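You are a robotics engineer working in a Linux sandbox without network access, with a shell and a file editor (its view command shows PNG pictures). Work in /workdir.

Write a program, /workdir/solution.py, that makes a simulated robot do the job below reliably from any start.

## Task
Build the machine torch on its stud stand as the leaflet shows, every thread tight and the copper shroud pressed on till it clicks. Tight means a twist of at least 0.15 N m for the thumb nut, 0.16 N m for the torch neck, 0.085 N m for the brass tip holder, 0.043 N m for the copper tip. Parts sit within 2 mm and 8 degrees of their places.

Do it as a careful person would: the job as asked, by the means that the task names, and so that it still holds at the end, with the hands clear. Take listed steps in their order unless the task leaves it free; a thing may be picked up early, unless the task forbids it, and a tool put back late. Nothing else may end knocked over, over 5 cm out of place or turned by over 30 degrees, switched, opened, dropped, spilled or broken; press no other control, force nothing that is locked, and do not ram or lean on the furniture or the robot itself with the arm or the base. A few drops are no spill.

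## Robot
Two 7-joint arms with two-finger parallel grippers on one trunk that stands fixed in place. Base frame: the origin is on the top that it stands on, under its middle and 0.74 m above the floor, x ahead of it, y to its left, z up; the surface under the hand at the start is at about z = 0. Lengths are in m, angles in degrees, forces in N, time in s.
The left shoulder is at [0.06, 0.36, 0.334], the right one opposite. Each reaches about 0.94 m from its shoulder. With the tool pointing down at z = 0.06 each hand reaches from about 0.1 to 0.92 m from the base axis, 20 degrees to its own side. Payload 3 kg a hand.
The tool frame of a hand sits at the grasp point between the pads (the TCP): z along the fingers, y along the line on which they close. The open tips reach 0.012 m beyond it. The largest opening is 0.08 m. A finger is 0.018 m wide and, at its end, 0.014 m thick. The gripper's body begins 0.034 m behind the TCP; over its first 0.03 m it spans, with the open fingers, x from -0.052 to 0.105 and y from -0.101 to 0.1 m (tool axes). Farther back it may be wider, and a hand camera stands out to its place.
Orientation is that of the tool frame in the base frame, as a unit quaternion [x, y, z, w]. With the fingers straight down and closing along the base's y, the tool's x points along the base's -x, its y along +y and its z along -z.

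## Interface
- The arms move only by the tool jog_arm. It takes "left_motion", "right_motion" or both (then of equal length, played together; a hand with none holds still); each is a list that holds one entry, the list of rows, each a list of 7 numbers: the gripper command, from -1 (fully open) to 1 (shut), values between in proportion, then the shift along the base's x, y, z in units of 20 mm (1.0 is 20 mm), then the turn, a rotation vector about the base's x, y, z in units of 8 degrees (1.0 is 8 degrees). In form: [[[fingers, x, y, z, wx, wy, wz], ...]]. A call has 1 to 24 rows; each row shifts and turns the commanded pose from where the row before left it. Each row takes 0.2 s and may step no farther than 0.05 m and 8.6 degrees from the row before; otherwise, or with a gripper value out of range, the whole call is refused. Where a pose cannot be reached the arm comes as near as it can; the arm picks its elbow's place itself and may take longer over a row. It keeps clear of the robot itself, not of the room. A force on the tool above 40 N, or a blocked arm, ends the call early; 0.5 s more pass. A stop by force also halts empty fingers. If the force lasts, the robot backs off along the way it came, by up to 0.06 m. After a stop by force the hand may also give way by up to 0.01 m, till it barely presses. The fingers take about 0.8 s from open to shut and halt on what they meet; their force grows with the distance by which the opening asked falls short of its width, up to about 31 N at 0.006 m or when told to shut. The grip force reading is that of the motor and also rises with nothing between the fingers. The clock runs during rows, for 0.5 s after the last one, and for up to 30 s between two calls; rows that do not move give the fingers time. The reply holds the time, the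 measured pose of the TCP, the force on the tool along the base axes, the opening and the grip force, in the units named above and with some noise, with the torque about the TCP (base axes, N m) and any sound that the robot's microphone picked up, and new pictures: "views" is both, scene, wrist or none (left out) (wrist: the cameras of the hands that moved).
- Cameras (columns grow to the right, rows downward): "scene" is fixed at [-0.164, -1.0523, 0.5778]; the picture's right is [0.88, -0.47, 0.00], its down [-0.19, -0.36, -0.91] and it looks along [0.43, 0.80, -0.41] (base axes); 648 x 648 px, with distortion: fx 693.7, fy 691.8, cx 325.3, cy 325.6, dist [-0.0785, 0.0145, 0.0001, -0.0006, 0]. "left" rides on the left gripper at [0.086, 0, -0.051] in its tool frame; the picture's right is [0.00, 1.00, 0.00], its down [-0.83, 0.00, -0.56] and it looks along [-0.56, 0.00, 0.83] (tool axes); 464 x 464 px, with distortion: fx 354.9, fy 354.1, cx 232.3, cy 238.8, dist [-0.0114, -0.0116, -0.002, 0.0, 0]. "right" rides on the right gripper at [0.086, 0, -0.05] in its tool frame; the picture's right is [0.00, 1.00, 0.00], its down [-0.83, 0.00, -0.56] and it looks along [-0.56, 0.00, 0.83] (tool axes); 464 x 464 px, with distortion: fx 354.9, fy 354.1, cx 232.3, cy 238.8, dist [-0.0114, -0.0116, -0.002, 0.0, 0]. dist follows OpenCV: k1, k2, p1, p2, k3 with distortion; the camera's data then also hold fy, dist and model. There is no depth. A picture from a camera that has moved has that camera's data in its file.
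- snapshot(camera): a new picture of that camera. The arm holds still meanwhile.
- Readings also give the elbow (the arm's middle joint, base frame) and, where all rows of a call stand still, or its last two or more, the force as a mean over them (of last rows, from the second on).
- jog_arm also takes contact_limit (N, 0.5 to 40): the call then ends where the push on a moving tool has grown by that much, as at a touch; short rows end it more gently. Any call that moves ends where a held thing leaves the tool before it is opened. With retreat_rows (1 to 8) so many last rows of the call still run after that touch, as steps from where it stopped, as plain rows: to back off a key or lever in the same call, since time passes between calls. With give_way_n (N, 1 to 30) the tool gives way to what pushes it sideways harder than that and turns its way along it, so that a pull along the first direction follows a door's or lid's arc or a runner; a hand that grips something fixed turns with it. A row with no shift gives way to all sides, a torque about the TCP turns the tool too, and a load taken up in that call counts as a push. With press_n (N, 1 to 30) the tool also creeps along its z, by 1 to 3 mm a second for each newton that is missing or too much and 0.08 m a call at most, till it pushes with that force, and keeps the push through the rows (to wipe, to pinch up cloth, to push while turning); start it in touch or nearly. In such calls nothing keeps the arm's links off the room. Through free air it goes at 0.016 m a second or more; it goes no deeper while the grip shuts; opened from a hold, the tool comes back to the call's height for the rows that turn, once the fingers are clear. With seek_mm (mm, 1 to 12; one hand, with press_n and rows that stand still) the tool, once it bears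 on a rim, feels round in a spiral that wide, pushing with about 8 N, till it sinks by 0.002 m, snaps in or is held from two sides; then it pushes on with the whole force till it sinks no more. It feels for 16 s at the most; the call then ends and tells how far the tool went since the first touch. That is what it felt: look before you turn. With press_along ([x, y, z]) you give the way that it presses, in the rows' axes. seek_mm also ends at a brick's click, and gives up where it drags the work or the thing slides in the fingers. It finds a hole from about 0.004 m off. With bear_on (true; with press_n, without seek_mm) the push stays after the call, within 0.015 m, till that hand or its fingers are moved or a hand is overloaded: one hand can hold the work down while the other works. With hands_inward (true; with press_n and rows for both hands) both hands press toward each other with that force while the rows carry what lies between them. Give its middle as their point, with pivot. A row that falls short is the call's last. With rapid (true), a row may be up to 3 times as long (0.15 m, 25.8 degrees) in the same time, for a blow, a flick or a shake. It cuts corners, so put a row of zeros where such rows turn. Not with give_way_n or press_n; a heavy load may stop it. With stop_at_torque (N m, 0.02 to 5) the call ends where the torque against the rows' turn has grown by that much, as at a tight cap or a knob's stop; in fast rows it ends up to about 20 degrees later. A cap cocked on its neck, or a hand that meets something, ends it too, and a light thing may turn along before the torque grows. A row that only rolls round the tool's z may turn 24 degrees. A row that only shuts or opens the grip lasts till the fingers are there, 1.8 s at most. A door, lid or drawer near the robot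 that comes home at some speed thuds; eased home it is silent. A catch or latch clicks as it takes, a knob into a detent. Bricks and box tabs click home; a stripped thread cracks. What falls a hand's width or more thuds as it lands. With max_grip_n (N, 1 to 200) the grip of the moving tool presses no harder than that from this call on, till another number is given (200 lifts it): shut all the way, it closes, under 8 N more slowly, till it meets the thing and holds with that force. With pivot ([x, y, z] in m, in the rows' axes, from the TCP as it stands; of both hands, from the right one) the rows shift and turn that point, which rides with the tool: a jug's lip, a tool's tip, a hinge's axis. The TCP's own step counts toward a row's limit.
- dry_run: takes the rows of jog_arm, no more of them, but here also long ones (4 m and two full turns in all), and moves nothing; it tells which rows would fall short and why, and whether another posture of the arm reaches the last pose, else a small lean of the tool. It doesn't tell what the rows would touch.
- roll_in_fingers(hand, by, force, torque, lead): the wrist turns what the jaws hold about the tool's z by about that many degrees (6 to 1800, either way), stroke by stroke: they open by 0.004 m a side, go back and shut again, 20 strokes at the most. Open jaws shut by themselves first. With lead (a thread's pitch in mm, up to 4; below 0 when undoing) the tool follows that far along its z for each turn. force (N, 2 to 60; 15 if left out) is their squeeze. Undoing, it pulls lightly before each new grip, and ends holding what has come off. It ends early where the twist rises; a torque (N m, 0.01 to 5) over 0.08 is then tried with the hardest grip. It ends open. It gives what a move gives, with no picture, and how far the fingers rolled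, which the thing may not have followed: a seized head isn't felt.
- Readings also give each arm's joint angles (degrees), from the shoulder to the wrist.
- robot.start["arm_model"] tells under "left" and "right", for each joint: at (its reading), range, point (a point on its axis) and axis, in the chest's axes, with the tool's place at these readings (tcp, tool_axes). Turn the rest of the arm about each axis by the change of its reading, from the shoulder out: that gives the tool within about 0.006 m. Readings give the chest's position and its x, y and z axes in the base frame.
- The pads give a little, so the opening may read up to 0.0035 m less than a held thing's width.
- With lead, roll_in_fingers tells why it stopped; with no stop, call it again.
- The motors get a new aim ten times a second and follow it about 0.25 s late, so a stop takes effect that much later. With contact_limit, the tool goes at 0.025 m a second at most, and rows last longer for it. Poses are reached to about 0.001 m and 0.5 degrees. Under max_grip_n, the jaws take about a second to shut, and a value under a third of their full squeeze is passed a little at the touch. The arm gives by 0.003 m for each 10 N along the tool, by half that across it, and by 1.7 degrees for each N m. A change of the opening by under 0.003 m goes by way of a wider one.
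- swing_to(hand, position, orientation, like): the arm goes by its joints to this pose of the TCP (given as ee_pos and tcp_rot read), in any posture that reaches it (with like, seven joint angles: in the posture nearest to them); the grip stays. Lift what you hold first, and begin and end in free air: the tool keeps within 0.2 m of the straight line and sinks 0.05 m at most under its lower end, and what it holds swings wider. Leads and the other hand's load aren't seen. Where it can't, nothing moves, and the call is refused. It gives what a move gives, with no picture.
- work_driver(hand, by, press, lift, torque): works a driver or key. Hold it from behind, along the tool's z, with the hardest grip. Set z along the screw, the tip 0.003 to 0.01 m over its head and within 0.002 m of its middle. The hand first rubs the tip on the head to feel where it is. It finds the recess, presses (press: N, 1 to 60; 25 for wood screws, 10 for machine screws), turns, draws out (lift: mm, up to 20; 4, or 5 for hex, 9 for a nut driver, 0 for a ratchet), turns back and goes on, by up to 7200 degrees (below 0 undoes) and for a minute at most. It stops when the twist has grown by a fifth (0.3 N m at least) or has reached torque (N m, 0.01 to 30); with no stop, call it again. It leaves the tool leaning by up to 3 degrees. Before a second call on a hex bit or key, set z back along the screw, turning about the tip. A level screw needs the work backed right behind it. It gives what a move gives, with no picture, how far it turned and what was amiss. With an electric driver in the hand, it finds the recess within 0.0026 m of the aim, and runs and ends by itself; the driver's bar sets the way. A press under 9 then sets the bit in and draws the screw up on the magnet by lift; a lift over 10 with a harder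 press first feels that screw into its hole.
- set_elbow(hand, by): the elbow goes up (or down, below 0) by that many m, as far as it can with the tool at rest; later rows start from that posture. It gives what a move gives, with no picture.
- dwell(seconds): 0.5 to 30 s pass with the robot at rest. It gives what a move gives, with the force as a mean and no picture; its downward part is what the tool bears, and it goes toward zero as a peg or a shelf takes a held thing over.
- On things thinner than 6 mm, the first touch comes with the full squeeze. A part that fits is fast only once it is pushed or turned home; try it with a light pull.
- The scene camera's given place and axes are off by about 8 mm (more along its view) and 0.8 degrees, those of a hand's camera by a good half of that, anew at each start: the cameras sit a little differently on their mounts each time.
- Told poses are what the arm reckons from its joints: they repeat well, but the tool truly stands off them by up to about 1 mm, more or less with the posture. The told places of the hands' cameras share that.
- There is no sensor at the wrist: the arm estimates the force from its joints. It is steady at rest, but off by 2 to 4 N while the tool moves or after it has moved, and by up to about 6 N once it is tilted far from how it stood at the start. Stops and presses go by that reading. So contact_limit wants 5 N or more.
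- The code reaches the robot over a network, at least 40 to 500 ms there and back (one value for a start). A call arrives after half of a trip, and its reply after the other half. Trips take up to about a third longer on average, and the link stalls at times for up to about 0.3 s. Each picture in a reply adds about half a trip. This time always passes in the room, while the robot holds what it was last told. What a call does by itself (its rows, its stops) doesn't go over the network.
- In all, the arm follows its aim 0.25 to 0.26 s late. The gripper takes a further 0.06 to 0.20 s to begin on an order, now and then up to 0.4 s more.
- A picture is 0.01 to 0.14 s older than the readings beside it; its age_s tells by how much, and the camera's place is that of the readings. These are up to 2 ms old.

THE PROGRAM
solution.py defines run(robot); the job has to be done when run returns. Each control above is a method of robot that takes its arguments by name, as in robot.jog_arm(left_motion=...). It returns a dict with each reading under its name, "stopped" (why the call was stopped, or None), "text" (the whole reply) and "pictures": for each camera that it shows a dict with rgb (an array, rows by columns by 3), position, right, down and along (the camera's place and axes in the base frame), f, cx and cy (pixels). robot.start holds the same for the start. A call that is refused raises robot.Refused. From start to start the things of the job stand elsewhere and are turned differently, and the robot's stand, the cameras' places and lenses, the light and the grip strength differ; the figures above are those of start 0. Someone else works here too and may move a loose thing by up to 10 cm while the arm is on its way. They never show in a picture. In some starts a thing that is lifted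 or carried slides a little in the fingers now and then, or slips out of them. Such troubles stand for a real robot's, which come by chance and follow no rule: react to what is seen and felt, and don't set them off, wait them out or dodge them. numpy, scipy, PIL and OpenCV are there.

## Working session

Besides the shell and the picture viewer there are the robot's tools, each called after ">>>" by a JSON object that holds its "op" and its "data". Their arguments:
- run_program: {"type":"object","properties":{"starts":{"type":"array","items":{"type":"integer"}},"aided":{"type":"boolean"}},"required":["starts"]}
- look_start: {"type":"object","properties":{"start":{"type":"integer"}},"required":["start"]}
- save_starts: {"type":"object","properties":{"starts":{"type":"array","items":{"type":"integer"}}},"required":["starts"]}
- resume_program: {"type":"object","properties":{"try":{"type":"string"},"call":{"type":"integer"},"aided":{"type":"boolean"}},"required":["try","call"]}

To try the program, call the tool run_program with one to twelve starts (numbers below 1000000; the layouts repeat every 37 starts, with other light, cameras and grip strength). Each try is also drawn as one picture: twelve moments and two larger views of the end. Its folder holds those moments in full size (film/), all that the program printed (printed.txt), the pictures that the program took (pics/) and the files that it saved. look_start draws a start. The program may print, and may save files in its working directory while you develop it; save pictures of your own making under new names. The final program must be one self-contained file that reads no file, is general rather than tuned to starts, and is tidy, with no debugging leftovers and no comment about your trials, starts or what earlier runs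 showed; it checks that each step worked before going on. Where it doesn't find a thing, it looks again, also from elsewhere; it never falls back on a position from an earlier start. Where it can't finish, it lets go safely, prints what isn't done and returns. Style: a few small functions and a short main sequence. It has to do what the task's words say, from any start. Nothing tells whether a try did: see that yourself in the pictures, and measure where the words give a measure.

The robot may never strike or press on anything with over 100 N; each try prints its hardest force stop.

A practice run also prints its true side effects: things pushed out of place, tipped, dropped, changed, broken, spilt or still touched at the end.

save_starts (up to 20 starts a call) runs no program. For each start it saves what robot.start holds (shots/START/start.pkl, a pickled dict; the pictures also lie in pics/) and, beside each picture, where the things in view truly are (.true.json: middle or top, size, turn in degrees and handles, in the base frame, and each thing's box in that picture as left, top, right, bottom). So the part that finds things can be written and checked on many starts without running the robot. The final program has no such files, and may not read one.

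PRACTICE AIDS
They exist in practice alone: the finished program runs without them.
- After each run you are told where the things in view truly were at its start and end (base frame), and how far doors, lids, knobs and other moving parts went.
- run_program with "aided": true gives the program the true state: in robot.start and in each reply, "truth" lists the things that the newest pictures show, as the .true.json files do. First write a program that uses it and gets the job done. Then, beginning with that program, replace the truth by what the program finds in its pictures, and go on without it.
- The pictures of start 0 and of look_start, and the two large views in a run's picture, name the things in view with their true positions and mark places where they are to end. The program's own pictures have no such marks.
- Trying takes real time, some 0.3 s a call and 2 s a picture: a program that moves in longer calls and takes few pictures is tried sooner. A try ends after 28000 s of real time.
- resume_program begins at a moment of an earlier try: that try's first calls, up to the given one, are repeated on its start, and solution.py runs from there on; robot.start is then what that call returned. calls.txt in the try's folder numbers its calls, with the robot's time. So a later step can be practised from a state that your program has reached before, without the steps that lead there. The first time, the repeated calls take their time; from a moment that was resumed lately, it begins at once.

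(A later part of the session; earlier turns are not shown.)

```bash
cd /workdir && cat src/a_geom.py src/b_shapes.py
```

```text
"""Builds the machine torch on its stud stand, by the leaflet's twelve steps."""
import math
from dataclasses import dataclass, replace
from functools import cached_property, lru_cache
from itertools import islice

import cv2
import numpy as np
from scipy.optimize import least_squares
from scipy.spatial.transform import Rotation

X, Y, UP = np.eye(3)
MM = 0.001


class Failed(Exception):
    """The job cannot go on."""


class Mishap(Exception):
    """Something went wrong that another try may put right."""


# ------------------------------------------------------------------ geometry

def unit(v):
    v = np.asarray(v, float)
    return v / np.maximum(np.linalg.norm(v, axis=-1, keepdims=True), 1e-12)


def turn(axis, degrees):
    """Rotation matrices, for one angle or many."""
    return Rotation.from_rotvec(unit(axis) * np.asarray(degrees, float)[..., None], degrees=True).as_matrix()


def turn_of(R):
    """The rotation vector of R, in degrees."""
    return Rotation.from_matrix(R).as_rotvec(degrees=True)


def angle(a, b):
    return math.degrees(math.acos(np.clip(unit(a) @ unit(b), -1, 1)))


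def shortest_turn(a, b):
    axis = np.cross(a, b)
    if np.linalg.norm(axis) < 1e-9:
        axis = np.cross(a, [0.3, 0.5, 0.8])
    return turn(axis, angle(a, b))


def heading(degrees):
    return np.array([math.cos(math.radians(degrees)), math.sin(math.radians(degrees)), 0.0])


def pose(p=(0, 0, 0), R=np.eye(3)):
    """Poses as 4 by 4 matrices, one or many."""
    T = np.zeros(np.broadcast_shapes(np.shape(p)[:-1], np.shape(R)[:-2]) + (4, 4))
    T[..., :3, :3], T[..., :3, 3], T[..., 3, 3] = R, p, 1
    return T


def frame(p, z, x):
    """The pose at p with the given z axis and its x axis as near to x as can be."""
    z = unit(z)
    y = unit(np.cross(z, x))
    return pose(p, np.column_stack([np.cross(y, z), y, z]))


def inv(T):
    return np.linalg.inv(T)


def apply(T, points):
    return np.asarray(points) @ np.swapaxes(T[..., :3, :3], -1, -2) + (T[:3, 3] if T.ndim == 2 else T[:, None, :3, 3])


def shifted(T, by):
    return pose(T[..., :3, 3] + by, T[..., :3, :3])


def nudged(T, step):
    """T shifted by step[:3] and turned about its own origin by step[3:] (radians)."""
    return pose(T[:3, 3] + step[:3], cv2.Rodrigues(np.asarray(step[3:], float))[0] @ T[:3, :3])


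def apart(A, B):
    """Distance and angle between two poses."""
    return np.linalg.norm(A[:3, 3] - B[:3, 3]), np.linalg.norm(turn_of(A[:3, :3] @ B[:3, :3].T))


def grid(*axes):
    """All combinations of the values, one to a row."""
    return np.stack(np.meshgrid(*axes, indexing="ij"), -1).reshape(-1, len(axes))

# ------------------------------------------------------------------ shapes

COLOURS = {   # least and greatest hue (degrees), saturation and lightness, with the table top as white
    "blue": ((-135, 0.15, 0.4), (-105, 9, 9)), "red": ((10, 0.28, 0.4), (38, 9, 9)),
    "copper": ((36, 0.12, 0.4), (60, 0.6, 9)), "brass": ((62, 0.1, 0.4), (92, 0.48, 9)),
    "yellow": ((62, 0.3, 0.4), (88, 9, 9)), "steel": ((-140, 0.017, 0.62), (-80, 0.2, 9)),
    "white": ((-180, 0, 0.72), (180, 0.12, 9)), "black": ((-180, 0, 0), (180, 0.13, 0.68))}
BIT = {colour: 1 << i for i, colour in enumerate(COLOURS)}
GREYS = BIT["steel"] | BIT["white"] | BIT["black"]
KIN = {"blue": BIT["blue"], "red": BIT["red"] | BIT["copper"] | GREYS, "copper": BIT["copper"] | BIT["red"] | GREYS,
       "brass": BIT["brass"] | BIT["yellow"] | GREYS, "yellow": BIT["brass"] | BIT["yellow"] | GREYS}
OUTLOOKS = np.array([[math.cos(2.39996 * i) * math.sqrt(1 - z * z), math.sin(2.39996 * i) * math.sqrt(1 - z * z), z]
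                     for i, z in enumerate(np.linspace(-1, 1, 150))])   # directions spread over the sphere


@dataclass(frozen=True)
class Solid:
    """A prism or cone along z. Its outline is a rounded rectangle (a circle where a = b = 0) or a hexagon."""
    colour: str
    z0: float
    z1: float
    r0: float
    r1: float
    a: float = 0.0
    b: float = 0.0
    x: float = 0.0
    y: float = 0.0
    hexagon: bool = False

    def distance(self, P):
        u, v = np.abs(P[..., 0] - self.x), np.abs(P[..., 1] - self.y)
        if self.hexagon:
            across = np.maximum(v, 0.5 * v + 0.866 * u)
        else:
            across = np.hypot(np.maximum(u - self.a, 0), np.maximum(v - self.b, 0))
        t = np.clip((P[..., 2] - self.z0) / (self.z1 - self.z0), 0, 1)
        side = across - self.r0 - t * (self.r1 - self.r0)
        end = np.maximum(self.z0 - P[..., 2], P[..., 2] - self.z1)
        return np.hypot(np.maximum(side, 0), np.maximum(end, 0)) + np.minimum(np.maximum(side, end), 0)

    def outermost(self, normals, z):
        """The points of the side, at heights z, that lie farthest along the level normals."""
        r = self.r0 + (z - self.z0) / (self.z1 - self.z0) * (self.r1 - self.r0)
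        if self.hexagon:
            corner = np.round(np.arctan2(normals[:, 1], normals[:, 0]) / (np.pi / 3)) * np.pi / 3
            normals = np.column_stack([np.cos(corner), np.sin(corner)]) / 0.866
        xy = normals * np.reshape(r, (-1, 1)) + np.sign(normals) * [self.a, self.b] + [self.x, self.y]
        return np.column_stack([xy, np.broadcast_to(z, len(xy))])

    def outline(self, z, step):
        """Evenly spaced points round the side at height z, and the tangents there."""
        turns = (np.arange(181) + 0.5) * np.pi / 90
        corners = self.outermost(np.column_stack([np.cos(turns), np.sin(turns)]), z)
        along = np.r_[0, np.cumsum(np.linalg.norm(np.diff(corners, axis=0), axis=1) + 1e-12)]
        count = max(10, round(along[-1] / step))
        s = (np.arange(count) + 0.5) / count * along[-1]
        here, ahead = (np.column_stack([np.interp(s + d, along, c) for c in corners.T]) for d in (0, 1e-5))
        return here, unit(ahead - here)

    @cached_property
    def corners(self):
        return np.vstack([self.outline(z, (self.a + self.b + self.r0) / 5)[0] for z in (self.z0, self.z1)])

    def flanks(self, eye, step):
        """Points and tangents of the two lines along which the side turns away from the eye."""
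        z = self.z0 + (self.z1 - self.z0) * np.linspace(0, 1, 2 * max(1, round((self.z1 - self.z0) / step)) + 1)[1::2]
        turns = (np.arange(180) + 0.5) * np.pi / 90
        normals = np.column_stack([np.cos(turns), np.sin(turns)])
        slope = (self.r0 - self.r1) / (self.z1 - self.z0)
        to_eye = eye - self.outermost(normals, self.z0)
        facing = (to_eye[:, :2] * normals).sum(1) + slope * to_eye[:, 2] > 0
        rims = normals[facing != np.roll(facing, 1)]
        ends = [self.outermost(rims, height) for height in (self.z0, self.z1)]
        return self.outermost(np.repeat(rims, len(z), 0), np.tile(z, len(rims))), np.repeat(unit(ends[1] - ends[0]), len(z), 0)


def rod(colour, z0, z1, d0, d1=None, x=0, y=0, hexagon=False):
    return Solid(colour, *(v * MM for v in (z0, z1, d0 / 2, (d1 or d0) / 2, 0, 0, x, y)), hexagon)


def slab(colour, z0, z1, length, width, r, x=0, y=0):
    return Solid(colour, *(v * MM for v in (z0, z1, r, r, length / 2 - r, width / 2 - r, x, y)))


def hole(z, d, x=0, y=0):
    """The mouth of a hole in a level face."""
    return rod("black", z, z + 1, d, x=x, y=y)


class Shape:
    """Solids and hole mouths, with sample points on their edges and faces."""

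    def __init__(self, solids, holes=()):
        self.solids, self.holes = solids, holes
        self.height = max(s.z1 for s in solids) + min(s.z0 for s in solids)
        self.radius = max(math.hypot(abs(s.x) + s.a, abs(s.y) + s.b) + max(s.r0, s.r1) for s in solids)
        self.width = 2 * max(min(s.a, s.b) + s.r0 for s in solids)
        self.round = all(s.a == s.x == s.y == 0 and not s.hexagon for s in solids)
        self.middle, self.size = self.height / 2 * UP, math.hypot(self.radius, self.height / 2)
        self.corners = np.vstack([s.corners for s in solids])
        self.step = max(2 * MM, self.radius / 20, self.height / 28)
        levels = [(s, z, r) for s in solids for z, r in ((s.z0, s.r0), (s.z1, s.r1))]
        keys = [(s.x, s.y, s.a, s.colour, z, r) for s, z, r in levels]
        lines = [s.outline(z, self.step) for (s, z, _), key in zip(levels, keys) if keys.count(key) == 1]
        lines += [h.outline(h.z0, min(self.step, 1.6 * MM)) for h in holes]
        self.edges, self.tangents = (np.vstack(part) for part in zip(*lines))
        faces = [(self.face_points(s), s.colour) for s in solids]
        self.skin = np.vstack([points for points, _ in faces])
        self.colours = np.array([BIT[colour] for points, colour in faces for _ in points], np.uint8)
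        self.normals = unit(np.column_stack([self.distance(self.skin + e) - self.distance(self.skin - e) for e in 1e-4 * np.eye(3)]))
        self.hues = int(np.bitwise_or.reduce(self.colours)) & ~GREYS

    def face_points(self, s):
        step = 1.6 * self.step
        heights = np.linspace(s.z0, s.z1, 2 * max(1, round((s.z1 - s.z0) / step)) + 1)[1::2]
        points = [s.outline(z, step)[0] for z in heights]
        for z, r in ((s.z0, s.r0), (s.z1, s.r1)):
            for inset in np.arange(1.3 * MM, min(r + s.b, r + s.a), step):
                inner = max(r - inset, 0.5 * MM)
                less = inset - (r - inner)
                points.append(replace(s, r0=inner, r1=inner, a=max(s.a - less, 0), b=max(s.b - less, 0)).outline(z, step)[0])
        points = np.vstack(points)
        covers = [other for other in self.solids if other is not s] + [replace(h, z0=h.z0 - MM) for h in self.holes]
        return points[np.all([c.distance(points) > 0.5 * MM for c in covers] + [np.ones(len(points))], axis=0)]

    def distance(self, P):
        return np.min([s.distance(P) for s in self.solids], axis=0)

    def is_solid(self, P):
        """Which of the points lie in it, and not in line with a hole."""
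        return np.all([self.distance(P) < 0] + [np.hypot(P[:, 0] - h.x, P[:, 1] - h.y) > h.r0 for h in self.holes], axis=0)

    def hides(self, points, eye):
        """Which of its own points the shape hides from the eye."""
        depths = np.array([0.8, 2, 4, 6.5, 10, 14, 19, 25, 32, 40, 52])[:, None, None] * MM
        return (self.distance(points + depths * unit(eye - points)) < -0.12 * MM).any(0)

    def seen_from(self, eye):
        """The edge points with their tangents, and the face points with their colours, that the eye sees."""
        lines = [(self.edges, self.tangents)] + [s.flanks(eye, self.step) for s in self.solids]
        edges, tangents = (np.vstack(part) for part in zip(*lines))
        facing = np.flatnonzero((unit(eye - self.skin) * self.normals).sum(1) > 0.45)
        shown = ~self.hides(np.vstack([edges, self.skin[facing]]), eye)
        a, b = shown[:len(edges)], facing[shown[len(edges):]]
        return edges[a], tangents[a], self.skin[b], self.colours[b]

    def halo(self, eye):
        """Points just outside the outline that the eye sees."""
        outward = turn(eye - self.middle, np.arange(16) * 22.5) @ unit(np.cross(eye - self.middle, [0.3, 0.5, 0.8]))
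        return self.edges[(outward @ self.edges.T).argmax(1)] + 3 * MM * outward

    @lru_cache(maxsize=None)
    def outlook(self, index):
        """A few points seen from that direction, about the middle (edges, their ends, faces, halo), and colours."""
        eye = self.middle + 0.4 * OUTLOOKS[index]
        edges, tangents, skin, colours = self.seen_from(eye)
        a, b = (np.linspace(0, len(points) - 1, count).astype(int) for points, count in ((edges, 48), (skin, 32)))
        points = np.vstack([edges[a], edges[a] + MM * tangents[a], skin[b], self.halo(eye)]) - self.middle
        return points.astype(np.float32), colours[b]


@dataclass(eq=False)
class Thing:
    kind: str
    T: np.ndarray
    score: float = 0.0

    @property
    def shape(self):
        return SHAPES[self.kind]

    @property
    def axis(self):
        return self.T[:3, 2]

    @property
    def middle(self):
        return self.at(self.shape.height / 2)

    def at(self, z, x=0.0, y=0.0):
        return apply(self.T, [x, y, z])

    @property
    def box(self):
        """Its least and greatest x, y and z."""
        corners = apply(self.T, self.shape.corners)
        return corners.min(0), corners.max(0)

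    def distance(self, P, within=0.05):
        """How far the points are from it, up to the given bound."""
        result, (low, high) = np.full(P.shape[:-1], within), self.box
        near = np.all([np.abs(P[..., i] - (low[i] + high[i]) / 2) < (high[i] - low[i]) / 2 + within for i in range(3)], axis=0)
        if near.any():
            result[near] = np.minimum(within, self.shape.distance(apply(inv(self.T), P[near])))
        return result


STUDS = (-48.15, 48.15)
POCKETS = [(x, y) for x in (-19, 19) for y in (-11.55, 11.55)]


def plate(colour, z0, z1):
    return slab(colour, z0, z1, 121.7, 50.1, 20.4)


def stud_holes(z):
    return [hole(z, 6.4, x) for x in STUDS]


def tube(colour, height, outside, bore):
    return Shape([rod(colour, 0, height, outside)], [hole(0, bore), hole(height, bore)])


def board(length, width, pegs, ribs=()):
    return Shape([slab("blue", 0, 11.8, length, width, 7)] + [rod("white", 11.8, 22, d, x=x, y=y) for x, y, d in pegs]
                 + [slab("white", 11.8, top, 8, 41, 0.5, x, y) for x, y, top in ribs])


SHAPES = {   # lengths in mm
    "plate board": board(261, 234, [(x, y, 6) for x in (-100.7, -50.7) for y in (-42.9, 27)],
                         [(x, y, top) for x in (24, 84) for y, top in ((77.5, 25), (-2.7, 19), (-82.8, 19))]),
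    "neck board": board(201, 219, [(-69, 74.5, 14), (-9, 74.5, 17), (61, 44.7, 20.5), (-69, -0.5, 7), (-9, -0.5, 7),
                                   (-69, -75.5, 5), (-9, -75.5, 5.5), (61, -55.2, 11.5)]),
    "stand": Shape([slab("blue", 0, 8, 169.2, 79.2, 9), plate("steel", 8, 21.7)]
                   + [rod("steel", 21.7, 84.7, 5.9, x=x) for x in STUDS]
                   + [rod("steel", 8, 11, 11, x=x, y=y) for x in (-74.3, 74.3) for y in (-29.2, 29.2)]),
    "insulating plate": Shape([plate("copper", 0, 7.8)], stud_holes(0) + stud_holes(7.8)),
    "neck plate": Shape([plate("black", 12, 21.6), rod("black", 21.6, 25.5, 25), rod("brass", 25.5, 37.5, 11.6)]
                        + [rod("black", 0, 12, 14, x=x) for x in STUDS], stud_holes(0) + stud_holes(21.6)),
    "spring housing": Shape([plate("steel", 0, 16)],
                            stud_holes(0) + stud_holes(16) + [hole(16, 12.6, x, y) for x, y in POCKETS]),
    "copper shroud": Shape([rod("copper", 0, 37.9, 27.1), rod("copper", 37.9, 58.1, 27.1, 19.7)],
                           [hole(0, 23), hole(58.1, 14.9)]),
    "torch neck": Shape([rod("brass", 0, 16.5, 28.6), rod("black", 16.5, 61.4, 17.4), rod("steel", 61.4, 67.6, 27.1),
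                         rod("brass", 67.6, 83.9, 7.7)], [hole(0, 12.5)]),
    "insulator ring": tube("red", 8.1, 19.7, 8.4),
    "die spring": Shape([rod("yellow", 1.5, 22.5, 11)]),   # only the wire's two ends stand out beyond this
    "copper tip": Shape([rod("copper", 0, 6.7, 5.6), rod("copper", 6.7, 22.1, 9.9), rod("copper", 22.1, 28.9, 9.9, 5.6)]),
    "brass tip holder": Shape([rod("brass", 0, 24, 12.9, hexagon=True)], [hole(0, 8.2), hole(24, 6)]),
    "thumb nut": Shape([rod("white", 0, 4.8, 13.7), rod("white", 4.8, 14.1, 21.9)], [hole(0, 6.3), hole(14.1, 6.3)]),
    "gas diffuser": tube("white", 19.5, 20.7, 15.2),
    "robot's foot": Shape([slab("white", 0, 22, 196, 196, 8, x=-56), slab("white", 0, 100, 228, 164, 70, x=-40)]),
    "leaflet": Shape([slab("white", 0, 150, 300, 476, 2, y=16)]),   # its print lies a little to the left
    "clutter": Shape([slab("white", 0, 110, 700, 1600, 2)]),
    "leaflet's strip": Shape([slab("white", 0, 290, 300, 1200, 2)]),
}
FIXTURES = ("stand", "neck board", "plate board")
PLATES = ("insulating plate", "neck plate", "spring housing")
LONG_PARTS = ("copper shroud", "torch neck")
SMALL_PARTS = ("insulator ring", "die spring", "copper tip", "brass tip holder", "thumb nut", "gas diffuser")
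PARTS = PLATES + LONG_PARTS + SMALL_PARTS
TWO_ENDED = ("insulator ring", "die spring", "gas diffuser")   # these go in either way up
COUNTS = {"die spring": 4, "thumb nut": 2}
```

```bash
cd /workdir && cat src/f_plan.py
```

```text
# ------------------------------------------------------------------ planning

DOWN = np.diag([-1.0, 1, -1])   # the axes of a tool that points down
STANDOFF = 0.075                # from here a hand goes straight to a part
RAKE, RAKE_GAP = "torch neck", 0.005   # the part that draws others out of corners, and how far behind them it begins
HOLD = np.dtype([("T", float, (4, 4)), ("width", float), ("pitch", float), ("cost", float)])   # T: the tool in the part's frame


def opening_for(kind):
    return SHAPES[kind].width + 9 * MM


def backed(tools, by):
    return tools @ pose([0, 0, -by])


def tilt_of(tools):
    return np.degrees(np.arccos(np.clip(-tools[..., 2, 2], -1, 1)))


def band_holds(shape, band, scant):
    """The ways to hold a part by one of its solids; if scant, also those by the very tips of the fingers."""
    step = MM * (1 if scant else max(1, round((band.z1 - band.z0) / MM / 8)))
    asides = [0, -14, 14, -30, 30] if band.a else range(-8, 9, 2) if scant else [0, -5, 5] if band.r0 < 6 * MM else [0, -4, 4]
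    heights = np.arange(band.z0 - (3 + 4 * scant) * MM, band.z1 + (4 + 4 * scant) * MM, step)
    pitch, x, z = grid(np.arange(-170, 181, 10), np.array(asides) * MM, heights).T
    T = backed(pose(np.column_stack([x, 0 * x, z]), turn(Y, pitch) @ DOWN), 4 * MM)
    line = np.arange(band.z0 + 0.25 * MM, band.z1, 0.5 * MM)
    on_pad = (line[:, None] * UP + (np.clip(x, -band.a, band.a)[:, None] * X - T[:, :3, 3])[:, None]) @ T[:, :3, :3]
    inside = np.minimum(9 * MM - np.abs(on_pad[..., 0]), 10 * MM - np.abs(on_pad[..., 2] - 2 * MM))
    touch = np.clip(inside / (3 * MM), 0, 1)
    length = touch.sum(1) / 2   # mm of the band that lie well on the pads
    lever = np.hypot(touch @ line / np.maximum(touch.sum(1), 1) - shape.height / 2, x * (band.a > 0))
    width = 2 * (band.b + band.r0)
    cost = np.maximum(0, 12 - length) / 6 + lever / 0.04 + 2 * (1 - width / shape.width) + np.abs(x) * 100 * (band.a == 0)
    hand = gripper_balls(width)
    T = pose(R=turn(UP, 90 * (band.a < shape.solids[0].a))) @ T   # a spigot on a plate is taken lengthwise
    P = apply(T, hand[:, :3])
    margins = np.where(hand[:, 3] > 0.01, 4 * MM, -0.5 * MM)
    clear = (shape.distance(P) - hand[:, 3] > margins).all(1) & (length > (1 if scant else 3.5))
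    for wider in (solid for solid in shape.solids if solid.b + solid.r0 > band.b + band.r0 + MM):
        clear &= (wider.distance(P) - hand[:, 3]).min(1) > 1.5 * MM
    return np.array(list(zip(T, [width] * len(T), pitch, cost)), HOLD)[clear]


@lru_cache(maxsize=None)
def holds(kind, scant=False):
    shape = SHAPES[kind]
    bands = [s for s in shape.solids if s.r0 == s.r1 > 4 * MM and s.x == 0 and (scant or s.a == shape.solids[0].a)]
    return np.sort(np.concatenate([band_holds(shape, band, scant) for band in bands]), order="cost")


def symmetries(kind):
    """The turns about its middle that leave a part as it is."""
    shape = SHAPES[kind]
    yaws = turn(UP, np.arange(0, 360, 180 if kind in PLATES else 15 if shape.round else 60))
    R = np.concatenate([yaws, yaws @ turn(X, 180)]) if kind in TWO_ENDED else yaws
    return pose(shape.middle, R) @ pose(-shape.middle)


def hand_room(cell, tools, opening, skip):
    """What speaks against the open hand going to each of the tool poses; infinite where it has no room."""
    cost = np.zeros(len(tools))
    for back, least, weight in ((0, 0.4, 0.1), (7, 1, 0.25), (18, 1.5, 0.1), (35, 2, 0.05), (55, 2, 0.05)):
        left = np.flatnonzero(np.isfinite(cost))
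        if len(left):
            gap = cell.hand_gap(backed(tools[left], back * MM), opening, skip, 6 * MM) / MM
            cost[left] += np.where(gap < least + (cell.mishaps % 3 == 2), np.inf, weight * (6 - gap))
    return cost


def reachable(cell, arms, tools, starts, costs, opening, skip, most=4000):
    """Those tool poses that have room and are in reach, the best first: (cost, index, arm, posture at its start)."""
    order = np.argsort(costs)[:min(np.isfinite(costs).sum(), most)]
    pool = []
    for some in np.split(order, [n for n in (100, 300, 700, *range(1500, most, 1250)) if n < len(order)]):
        room = hand_room(cell, tools[some], opening, skip)
        ceiling = costs[some].max(initial=0) + 3
        some, room = some[np.isfinite(room)], room[np.isfinite(room)]
        for arm in arms if len(some) else ():
            index, Q, effort = arm.ways_in(tools[some], starts[some], opening)
            effort = effort + 2 * cell.whim(2)[cell.arms.index(arm)]
            pool += zip(costs[some[index]] + room[index] + effort, some[index], [arm] * len(Q), Q)
        pool.sort(key=lambda way: way[0])
        while pool and pool[0][0] < ceiling:
            yield pool.pop(0)
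    yield from pool


def awkwardness(tools):
    """What speaks against setting a part down with the tool at these slants."""
    tilt = tilt_of(tools)
    return np.where(tilt > 100, np.inf, np.minimum(tilt / 12, 2 + tilt / 90))


def placing_holds(cell, kind, options, seats, skip):
    """Those holds by which the part can be set down on one of the seats, with that in their cost."""
    tools = (seats[::1 + len(seats) // 13, None] @ options["T"]).reshape(-1, 4, 4)
    cost = awkwardness(tools)
    cost[cost < np.inf] += hand_room(cell, tools[cost < np.inf], opening_for(kind), skip)
    options = options.copy()
    options["cost"] += cost.reshape(-1, max(len(options), 1)).min(0, initial=np.inf)
    return np.sort(options[np.isfinite(options["cost"])], order="cost")


def taking_holds(cell, kind, seats, skip=()):
    """The best few holds of each pitch for a hand that takes the part over to set it on one of the seats."""
    options = placing_holds(cell, kind, holds(kind)[tilt_of(seats[0] @ holds(kind)["T"]) < 35], seats, skip)
    rank = np.array([(options["pitch"][:i] == pitch).sum() for i, pitch in enumerate(options["pitch"])])
    return options[np.argsort(rank + 0.1 * options["cost"])[:40]]


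def clear_height(cell, seat, kind):
    """How far above the seat a part is clear of the things round it."""
    near = [thing for thing in cell.things if thing.distance(seat[None, :3, 3], 0.2)[0] < SHAPES[kind].radius + 0.05]
    bottom = Thing(kind, seat).box[0][2]
    return max([0] + [thing.box[1][2] - bottom for thing in near if thing.kind in PARTS + FIXTURES]) + 0.022


def lookout(tools, height):
    """Where a tool waits, over its place, so that its camera sees the place."""
    return shifted(tools, height * UP - 0.05 * np.sin(np.radians(tilt_of(tools)))[..., None] ** 2 * tools[..., :3, 2])


def ways_to_put(arm, load, seats, skip=(), count=5, short=0.0):
    """Ways to bring a part that is held like the load to the seats, or that much short of them: (first posture, seat)."""
    tools = shifted(seats @ inv(load.T), short * UP)
    starts = lookout(tools, clear_height(arm.cell, seats[0], load.kind) - 5 * short)
    ways = reachable(arm.cell, [arm], tools, starts, awkwardness(tools) + arm.cell.whim(len(tools)), opening_for(load.kind), skip)
    return [(posture, seats[k]) for _, k, _, posture in islice(ways, count)]


def hands_gap(giver, giver_opening, takers, taker_opening):
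    """The gap between one hand and another, for each pose of the other."""
    a, b = (gripper_balls(opening).astype(np.float32) for opening in (giver_opening, taker_opening))
    return ball_gap(apply((inv(giver) @ takers).astype(np.float32), b[:, :3]), b[:, 3], a[:, :3], a[:, 3])


def partners(kind, giver, options):
    """Those holds (with T in the part's frame) by which one hand can take the part from another, and their turns."""
    opening, S = opening_for(kind), symmetries(kind)
    turns, index = np.repeat(S, len(options), 0), np.tile(np.arange(len(options)), len(S))
    takers = options[index]
    for giver_back, taker_back in ((0, 0), (0, 10), (10, 0), (0, 25), (25, 0), (0, 50)):
        gap = hands_gap(backed(giver, giver_back * MM), opening, backed(turns @ takers["T"], taker_back * MM), opening)
        takers["cost"] += np.maximum(0, 6 * MM - gap) * 100
        takers, turns = takers[gap > 1.5 * MM], turns[gap > 1.5 * MM]
        if not len(takers):
            break
    order = np.argsort(takers["cost"])
    return takers[order], turns[order]


def plan_pick(cell, thing, seats, skip, scant=False):
    """The best way to take up the part, for the seats if any: (cost, arm, posture, the part's pose turned to suit, hold)."""
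    kind, poses = thing.kind, thing.T @ symmetries(thing.kind)
    options = holds(kind, scant)
    options = options[(tilt_of(poses[:, None] @ options["T"]) < 50).any(0)]
    direct, takers = options, options[:0]
    if seats is not None:
        direct, takers = placing_holds(cell, kind, options, seats, skip), taking_holds(cell, kind, seats, skip)
        options["cost"] += takers["cost"].min(initial=np.inf) + 6
        options = np.concatenate([direct, options])

    @lru_cache(maxsize=None)
    def sequel(arm, h):
        """What speaks against the rest of the way, with that arm and hold."""
        if h >= len(direct):
            return 0 if len(partners(kind, options["T"][h], takers)[0]) else np.inf
        if seats is None:
            return 0
        ways = ways_to_put(arm, Thing(kind, inv(options["T"][h])), seats, skip, 1)
        return arm.strain(ways[0][0]) if ways else np.inf

    tools = (poses[:, None] @ options["T"]).reshape(-1, 4, 4)
    costs = np.tile(options["cost"], len(poses)) + (tilt_of(tools) / 30) ** 2 + cell.whim(len(tools))
    costs[(tilt_of(tools) > 50) | (apply(tools, [[-0.009, 0, 0.012], [0.009, 0, 0.012]])[..., 2].min(1) < 0)] = np.inf
    starts, most, best = backed(tools, STANDOFF), 80000 if scant else 4000, None
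    for cost, k, arm, posture in reachable(cell, cell.arms, tools, starts, costs, opening_for(kind), skip, most):
        s, h = divmod(k, len(options))
        if cost + sequel(arm, h) < (best[0] if best else np.inf):
            best = cost + sequel(arm, h), arm, posture, poses[s], options[h]
        if best and best[0] < cost + 0.8 or sequel.cache_info().currsize > (40 if best else 100):
            break
    return best


def meetings(giver, between, count=150):
    """Poses of the giving tool, all over the space between the arms, with the taking tool at between from it."""
    rng, toward = np.random.default_rng(0), unit(giver.other.foot - giver.foot)
    spread = angle(UP, between[:3, 2])
    points = rng.uniform([0.24, -0.14, 0.16], [0.42, 0.14, 0.34], (count, 3))
    normal = unit(np.cross(UP, between[:3, 2]) + 1e-6 * X)
    own = np.column_stack([np.cross(normal, UP), normal, UP])
    R = (turn(UP, rng.uniform(-50, 50, count)) @ turn(toward, rng.uniform(-25, 25, count))
         @ turn(np.cross(toward, UP), spread * rng.uniform(0.4, 0.9, count)) @ frame(0 * UP, -UP, -toward)[:3, :3] @ own.T)
    return pose(points, R)


def plan_handover(giver, seats):
    """Ways for the other hand to take the load, the best first: (postures of giver and taker, the load turned, hold)."""
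    cell, taker, kind = giver.cell, giver.other, giver.load.kind
    options, turns = partners(kind, inv(giver.load.T), taking_holds(cell, kind, seats))
    ways = []
    for hold, load in list(zip(options, giver.load.T @ turns))[:12]:
        between = load @ hold["T"]
        tools = meetings(giver, between, 60)
        index, QA = giver.chain.postures(tools)
        if not len(QA):
            continue
        (away, keep), resting = giver.follow(QA, backed(tools[index], 0.06), 2), taker.rest(tools[0, :3, 3])
        keep &= (giver.margin(QA, resting) > 0) & (giver.margin(away[:, -1], resting) > -0.005)
        index, QA = index[keep], QA[keep]
        for i, QB, effort in zip(*taker.ways_in(tools @ between, backed(tools @ between, STANDOFF), opening_for(kind))):
            for qa in QA[index == i]:
                cost = hold["cost"] + effort + giver.effort(qa[None])[0] + tools[i, 2, 3] * 6 + tilt_of(tools[i] @ between) / 40
                ways.append((cost, qa, QB, load, hold))
        if len(ways) > 100:
            break
    for _, qa, qb, load, hold in sorted(ways, key=lambda way: way[0])[:60]:
        if taker.margin(qb, qa)[0] > 0:
            yield qa, qb, load, hold


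def in_the_way(cell, thing, margin):
    """The loose parts that come nearer than the margin to the thing on its way up."""
    P = apply(thing.T, thing.shape.skin) + np.array([3, 7, 13, 22, 35])[:, None, None] * MM * UP
    return [other for other in cell.loose if other is not thing and other.distance(P).min() < margin]


def plan_rakes(cell, thing):
    """Strokes by which the torch neck draws the part away from the robot, the best first: (the neck's seats, shift)."""
    spot, corners = thing.middle * [1, 1, 0], apply(thing.T, thing.shape.corners)
    top, others, plans = corners[:, 2].max(), [other for other in cell.things if other is not thing], []
    outward = max(range(0, 360, 5), key=lambda bearing: cell.elbow_room(spot + 0.02 * heading(bearing)))
    for aside, length, lean, toward in grid(np.arange(-75, 76, 15), [0.02, 0.03, 0.045, 0.06, 0.08], [25, 35], [-35, 0, 35]):
        way, R = heading(outward + aside), turn(heading(outward + toward + 90), lean)
        body = np.vstack([SHAPES[RAKE].corners, SHAPES[RAKE].skin[::3]]) @ R.T
        start = spot - 8 * MM * R[:, 2] * [1, 1, 0] + (3 * MM - body[:, 2].min()) * UP
        front = ((start + body)[start[2] + body[:, 2] < top + 2 * MM] @ way).max()
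        start, shift = start + ((corners @ way).min() - RAKE_GAP - front) * way, (length + RAKE_GAP) * way
        swept = start + body + np.array([0.03 * UP, 0 * UP, shift / 2, shift])[:, None]
        path = spot + 8 * MM * UP + np.linspace(0, length + max(0, top - thing.shape.width), 5)[:, None] * way   # it may fall over
        room = min(other.distance(path).min() for other in others) - thing.shape.width / 2
        gain = cell.freedom(spot + length * way) - cell.freedom(spot)
        if gain > 0.7 and room > 0.002 and cell.distance(swept, [thing]).min() > 2.5 * MM:
            cost = length * 25 - gain + max(0, 0.025 - room) * 150 + abs(toward) / 100
            plans.append((cost, pose(start, R) @ symmetries(RAKE), shift))
    return [plans[k][1:] for k in np.argsort([plan[0] for plan in plans] + cell.whim(len(plans)) / 2)[:60]]


def can_stroke(arm, posture, tool, shift):
    """Whether the arm gets from the posture straight to the tool pose and on by the shift."""
    down, reached = arm.follow(posture, tool[None])
    along, drawn = arm.follow(down[:, -1], shifted(tool, shift)[None])
    trail = np.vstack([down[0], along[0]])
    return reached[0] and drawn[0] and arm.robot_gap(trail, 0.03, arm.other.rest(tool[:3, 3])).min() > GUARD + 5 * MM


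def way_to_rake(arm, load, rakes):
    """The first of the strokes that the arm can make with such a load: (first posture, seat, shift), or None."""
    return next(((posture, seat, shift) for seats, shift in rakes for posture, seat in ways_to_put(arm, load, seats, count=3)
                 if can_stroke(arm, posture, seat @ inv(load.T), shift)), None)


def room_to_pick(cell, thing, shifts):
    """For each shift of the part, the gap that an open hand from above would have; below 0 where there is no room."""
    options = holds(thing.kind)
    tools = thing.T @ symmetries(thing.kind)[:, None] @ options["T"]
    costs = options["cost"] + tilt_of(tools) / 6 + 100 * (backed(tools, -0.012)[..., 2, 3] < MM)
    tools = tools.reshape(-1, 4, 4)[np.argsort(costs.ravel(), kind="stable")[:24]]
    return np.array([cell.hand_gap(shifted(tools, shift), opening_for(thing.kind), [thing]).max() for shift in shifts])


def pushes(cell, thing):
    """The shifts that would bring the part to a freer spot, the best first: (cost, bearing, length)."""
    corners, others = apply(thing.T, thing.shape.corners), [other for other in cell.things if other is not thing]
    found = []
    for bearing, length in grid(np.arange(0, 360, 5), [0.03, 0.055, 0.08, 0.12]):
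        path = corners + np.linspace(0, length, 13)[:, None, None] * heading(bearing) + 3 * MM * UP
        gaps = np.min([other.distance(path, 0.03).min(1) for other in others], axis=0)
        if gaps.min() > min(gaps[0], 0) - 2 * MM and gaps[-1] > 4 * MM:
            freer = cell.freedom(thing.middle + length * heading(bearing)) - cell.freedom(thing.middle)
            found.append(((gaps[-1] - gaps[0]) * 200 + freer, bearing, length))
    room = room_to_pick(cell, thing, [0 * X] + [length * heading(bearing) for _, bearing, length in found]).clip(-0.03)
    gains = [gain for gain, _, _ in found] + 200 * (room[1:] - room[0])
    return sorted((length * 25 - gain, bearing, length) for gain, (_, bearing, length) in zip(gains, found) if gain > 1.2)


def push_tools(thing, bearing):
    """Poses of shut fingers, at all slants, that stand behind the part to push it along the bearing; and their costs."""
    way, corners, fingers = heading(bearing), apply(thing.T, thing.shape.corners), gripper_balls(0)[:2 * len(FINGER_BALLS)]
    bottom, top = max(corners[:, 2].min(), 0), corners[:, 2].max()
    rises = [2.5, 14] if top - bottom > 0.018 else [2.5]   # the second clears a board
    yaw, lean, pitch, aside, rise = grid(np.arange(0, 360, 45), [-25, -12, 0, 12, 25], [0, 18, 35], [-4, 0, 4], rises).T
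    R = turn(heading(bearing + 90), pitch) @ turn(way, lean) @ turn(UP, bearing + yaw) @ DOWN
    P = fingers[:, :3] @ np.swapaxes(R, 1, 2)
    z = bottom + rise * MM - (P[..., 2] - fingers[:, 3]).min(1)
    front = np.where(z[:, None] + P[..., 2] - fingers[:, 3] < top, P @ way + fingers[:, 3], -1).max(1)
    behind = ((thing.middle - corners) @ way).max() + front + RAKE_GAP
    spots = thing.middle * [1, 1, 0] + np.outer(aside * MM, heading(bearing + 90)) - np.outer(behind, way) + np.outer(z, UP)
    return pose(spots, R), front * 100 + np.abs(lean) / 25 + pitch / 25 + np.abs(aside) / 5 + rise / 14 + (yaw % 90 > 0)


def plan_shove(cell, thing):
    """A stroke by which shut fingers push the part out of a nook: (arm, first posture, tool pose, shift), or None."""
    candidates = pushes(cell, thing)
    for first in range(0, min(len(candidates), 60), 12):
        strokes = []
        for cost, bearing, length in candidates[first:first + 12]:
            tools, costs = push_tools(thing, bearing)
            shift = (length + RAKE_GAP) * heading(bearing)
            for share in (0, 0.5, 1, 0.25, 0.75):
                clear = cell.hand_gap(shifted(tools, share * shift), 0, [thing], 2 * MM) > MM if len(tools) else []
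                tools, costs = tools[clear], costs[clear]
            strokes += zip(cost + costs, tools, [shift] * len(tools))
        if strokes:
            costs, tools, shifts = map(np.array, zip(*strokes))
            ways = reachable(cell, cell.arms, tools, backed(tools, STANDOFF), costs + cell.whim(len(costs)), 0, ())
            for _, k, arm, posture in islice(ways, 100):
                if can_stroke(arm, posture, tools[k], shifts[k]):
                    return arm, posture, tools[k], shifts[k]
    return None


def free_seats(cell, thing, bottom):
    """For a few spots on the table or a board, well clear of everything, the poses of the part with its bottom there."""
    radius = np.linalg.norm((apply(thing.T, thing.shape.corners) - thing.middle)[:, :2], axis=1).max()
    ys = [other.T[1, 3] for other in cell.things]
    xs, ys = np.arange(0.08, 0.58, 0.004), np.arange(min(ys + [-0.44]), max(ys + [0.44]), 0.004)
    points = grid(xs, ys, np.array([6, 16, 24, 36, 50]) * MM).reshape(len(xs), len(ys), 5, 3)
    filled = cell.distance(points, [thing], 0.004) < 0.002
    on_board = filled[..., 0] & (cell.distance(points[..., 0, :], [t for t in cell.things if "board" not in t.kind]) < -0.002)
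    room = np.array([cv2.distanceTransform(np.pad(mask & ~filled[..., 1:].any(-1), 1).astype(np.uint8), cv2.DIST_L2, 5)[1:-1, 1:-1]
                     for mask in (~filled[..., 0], on_board)]) * 0.004 - radius
    level = points[..., 0, :] * [1, 1, 0]
    cost = np.linalg.norm(level - thing.middle, axis=-1) * 3 + np.maximum(0, 0.035 - room) * 150
    for point, reach, weight in [(cell.built[0].T[:3, 3], 0.14 + radius, 100)] + [(arm.foot, 0.3, 30) for arm in cell.arms]:
        cost += np.maximum(0, reach - np.linalg.norm(level - point, axis=-1)) * weight
    cost += np.maximum(0, level[..., 0] - 0.44) * 50 + np.maximum(0, 0.25 - level[..., 0]) * 15
    cost += np.where(room < 4 * MM, np.inf, 0) + cell.whim(cost.size).reshape(cost.shape)
    for _ in range(6):
        floor, i, j = np.unravel_index(cost.argmin(), cost.shape)
        if np.isfinite(cost[floor, i, j]):
            spot = level[i, j] + (floor * 12 * MM - bottom) * UP
            yield pose(spot, turn(UP, np.arange(0, 360, 30))) @ shifted(thing.T, -thing.middle * [1, 1, 0])
        cost[:, np.linalg.norm(level - level[i, j], axis=-1) < 0.06] = np.inf
```

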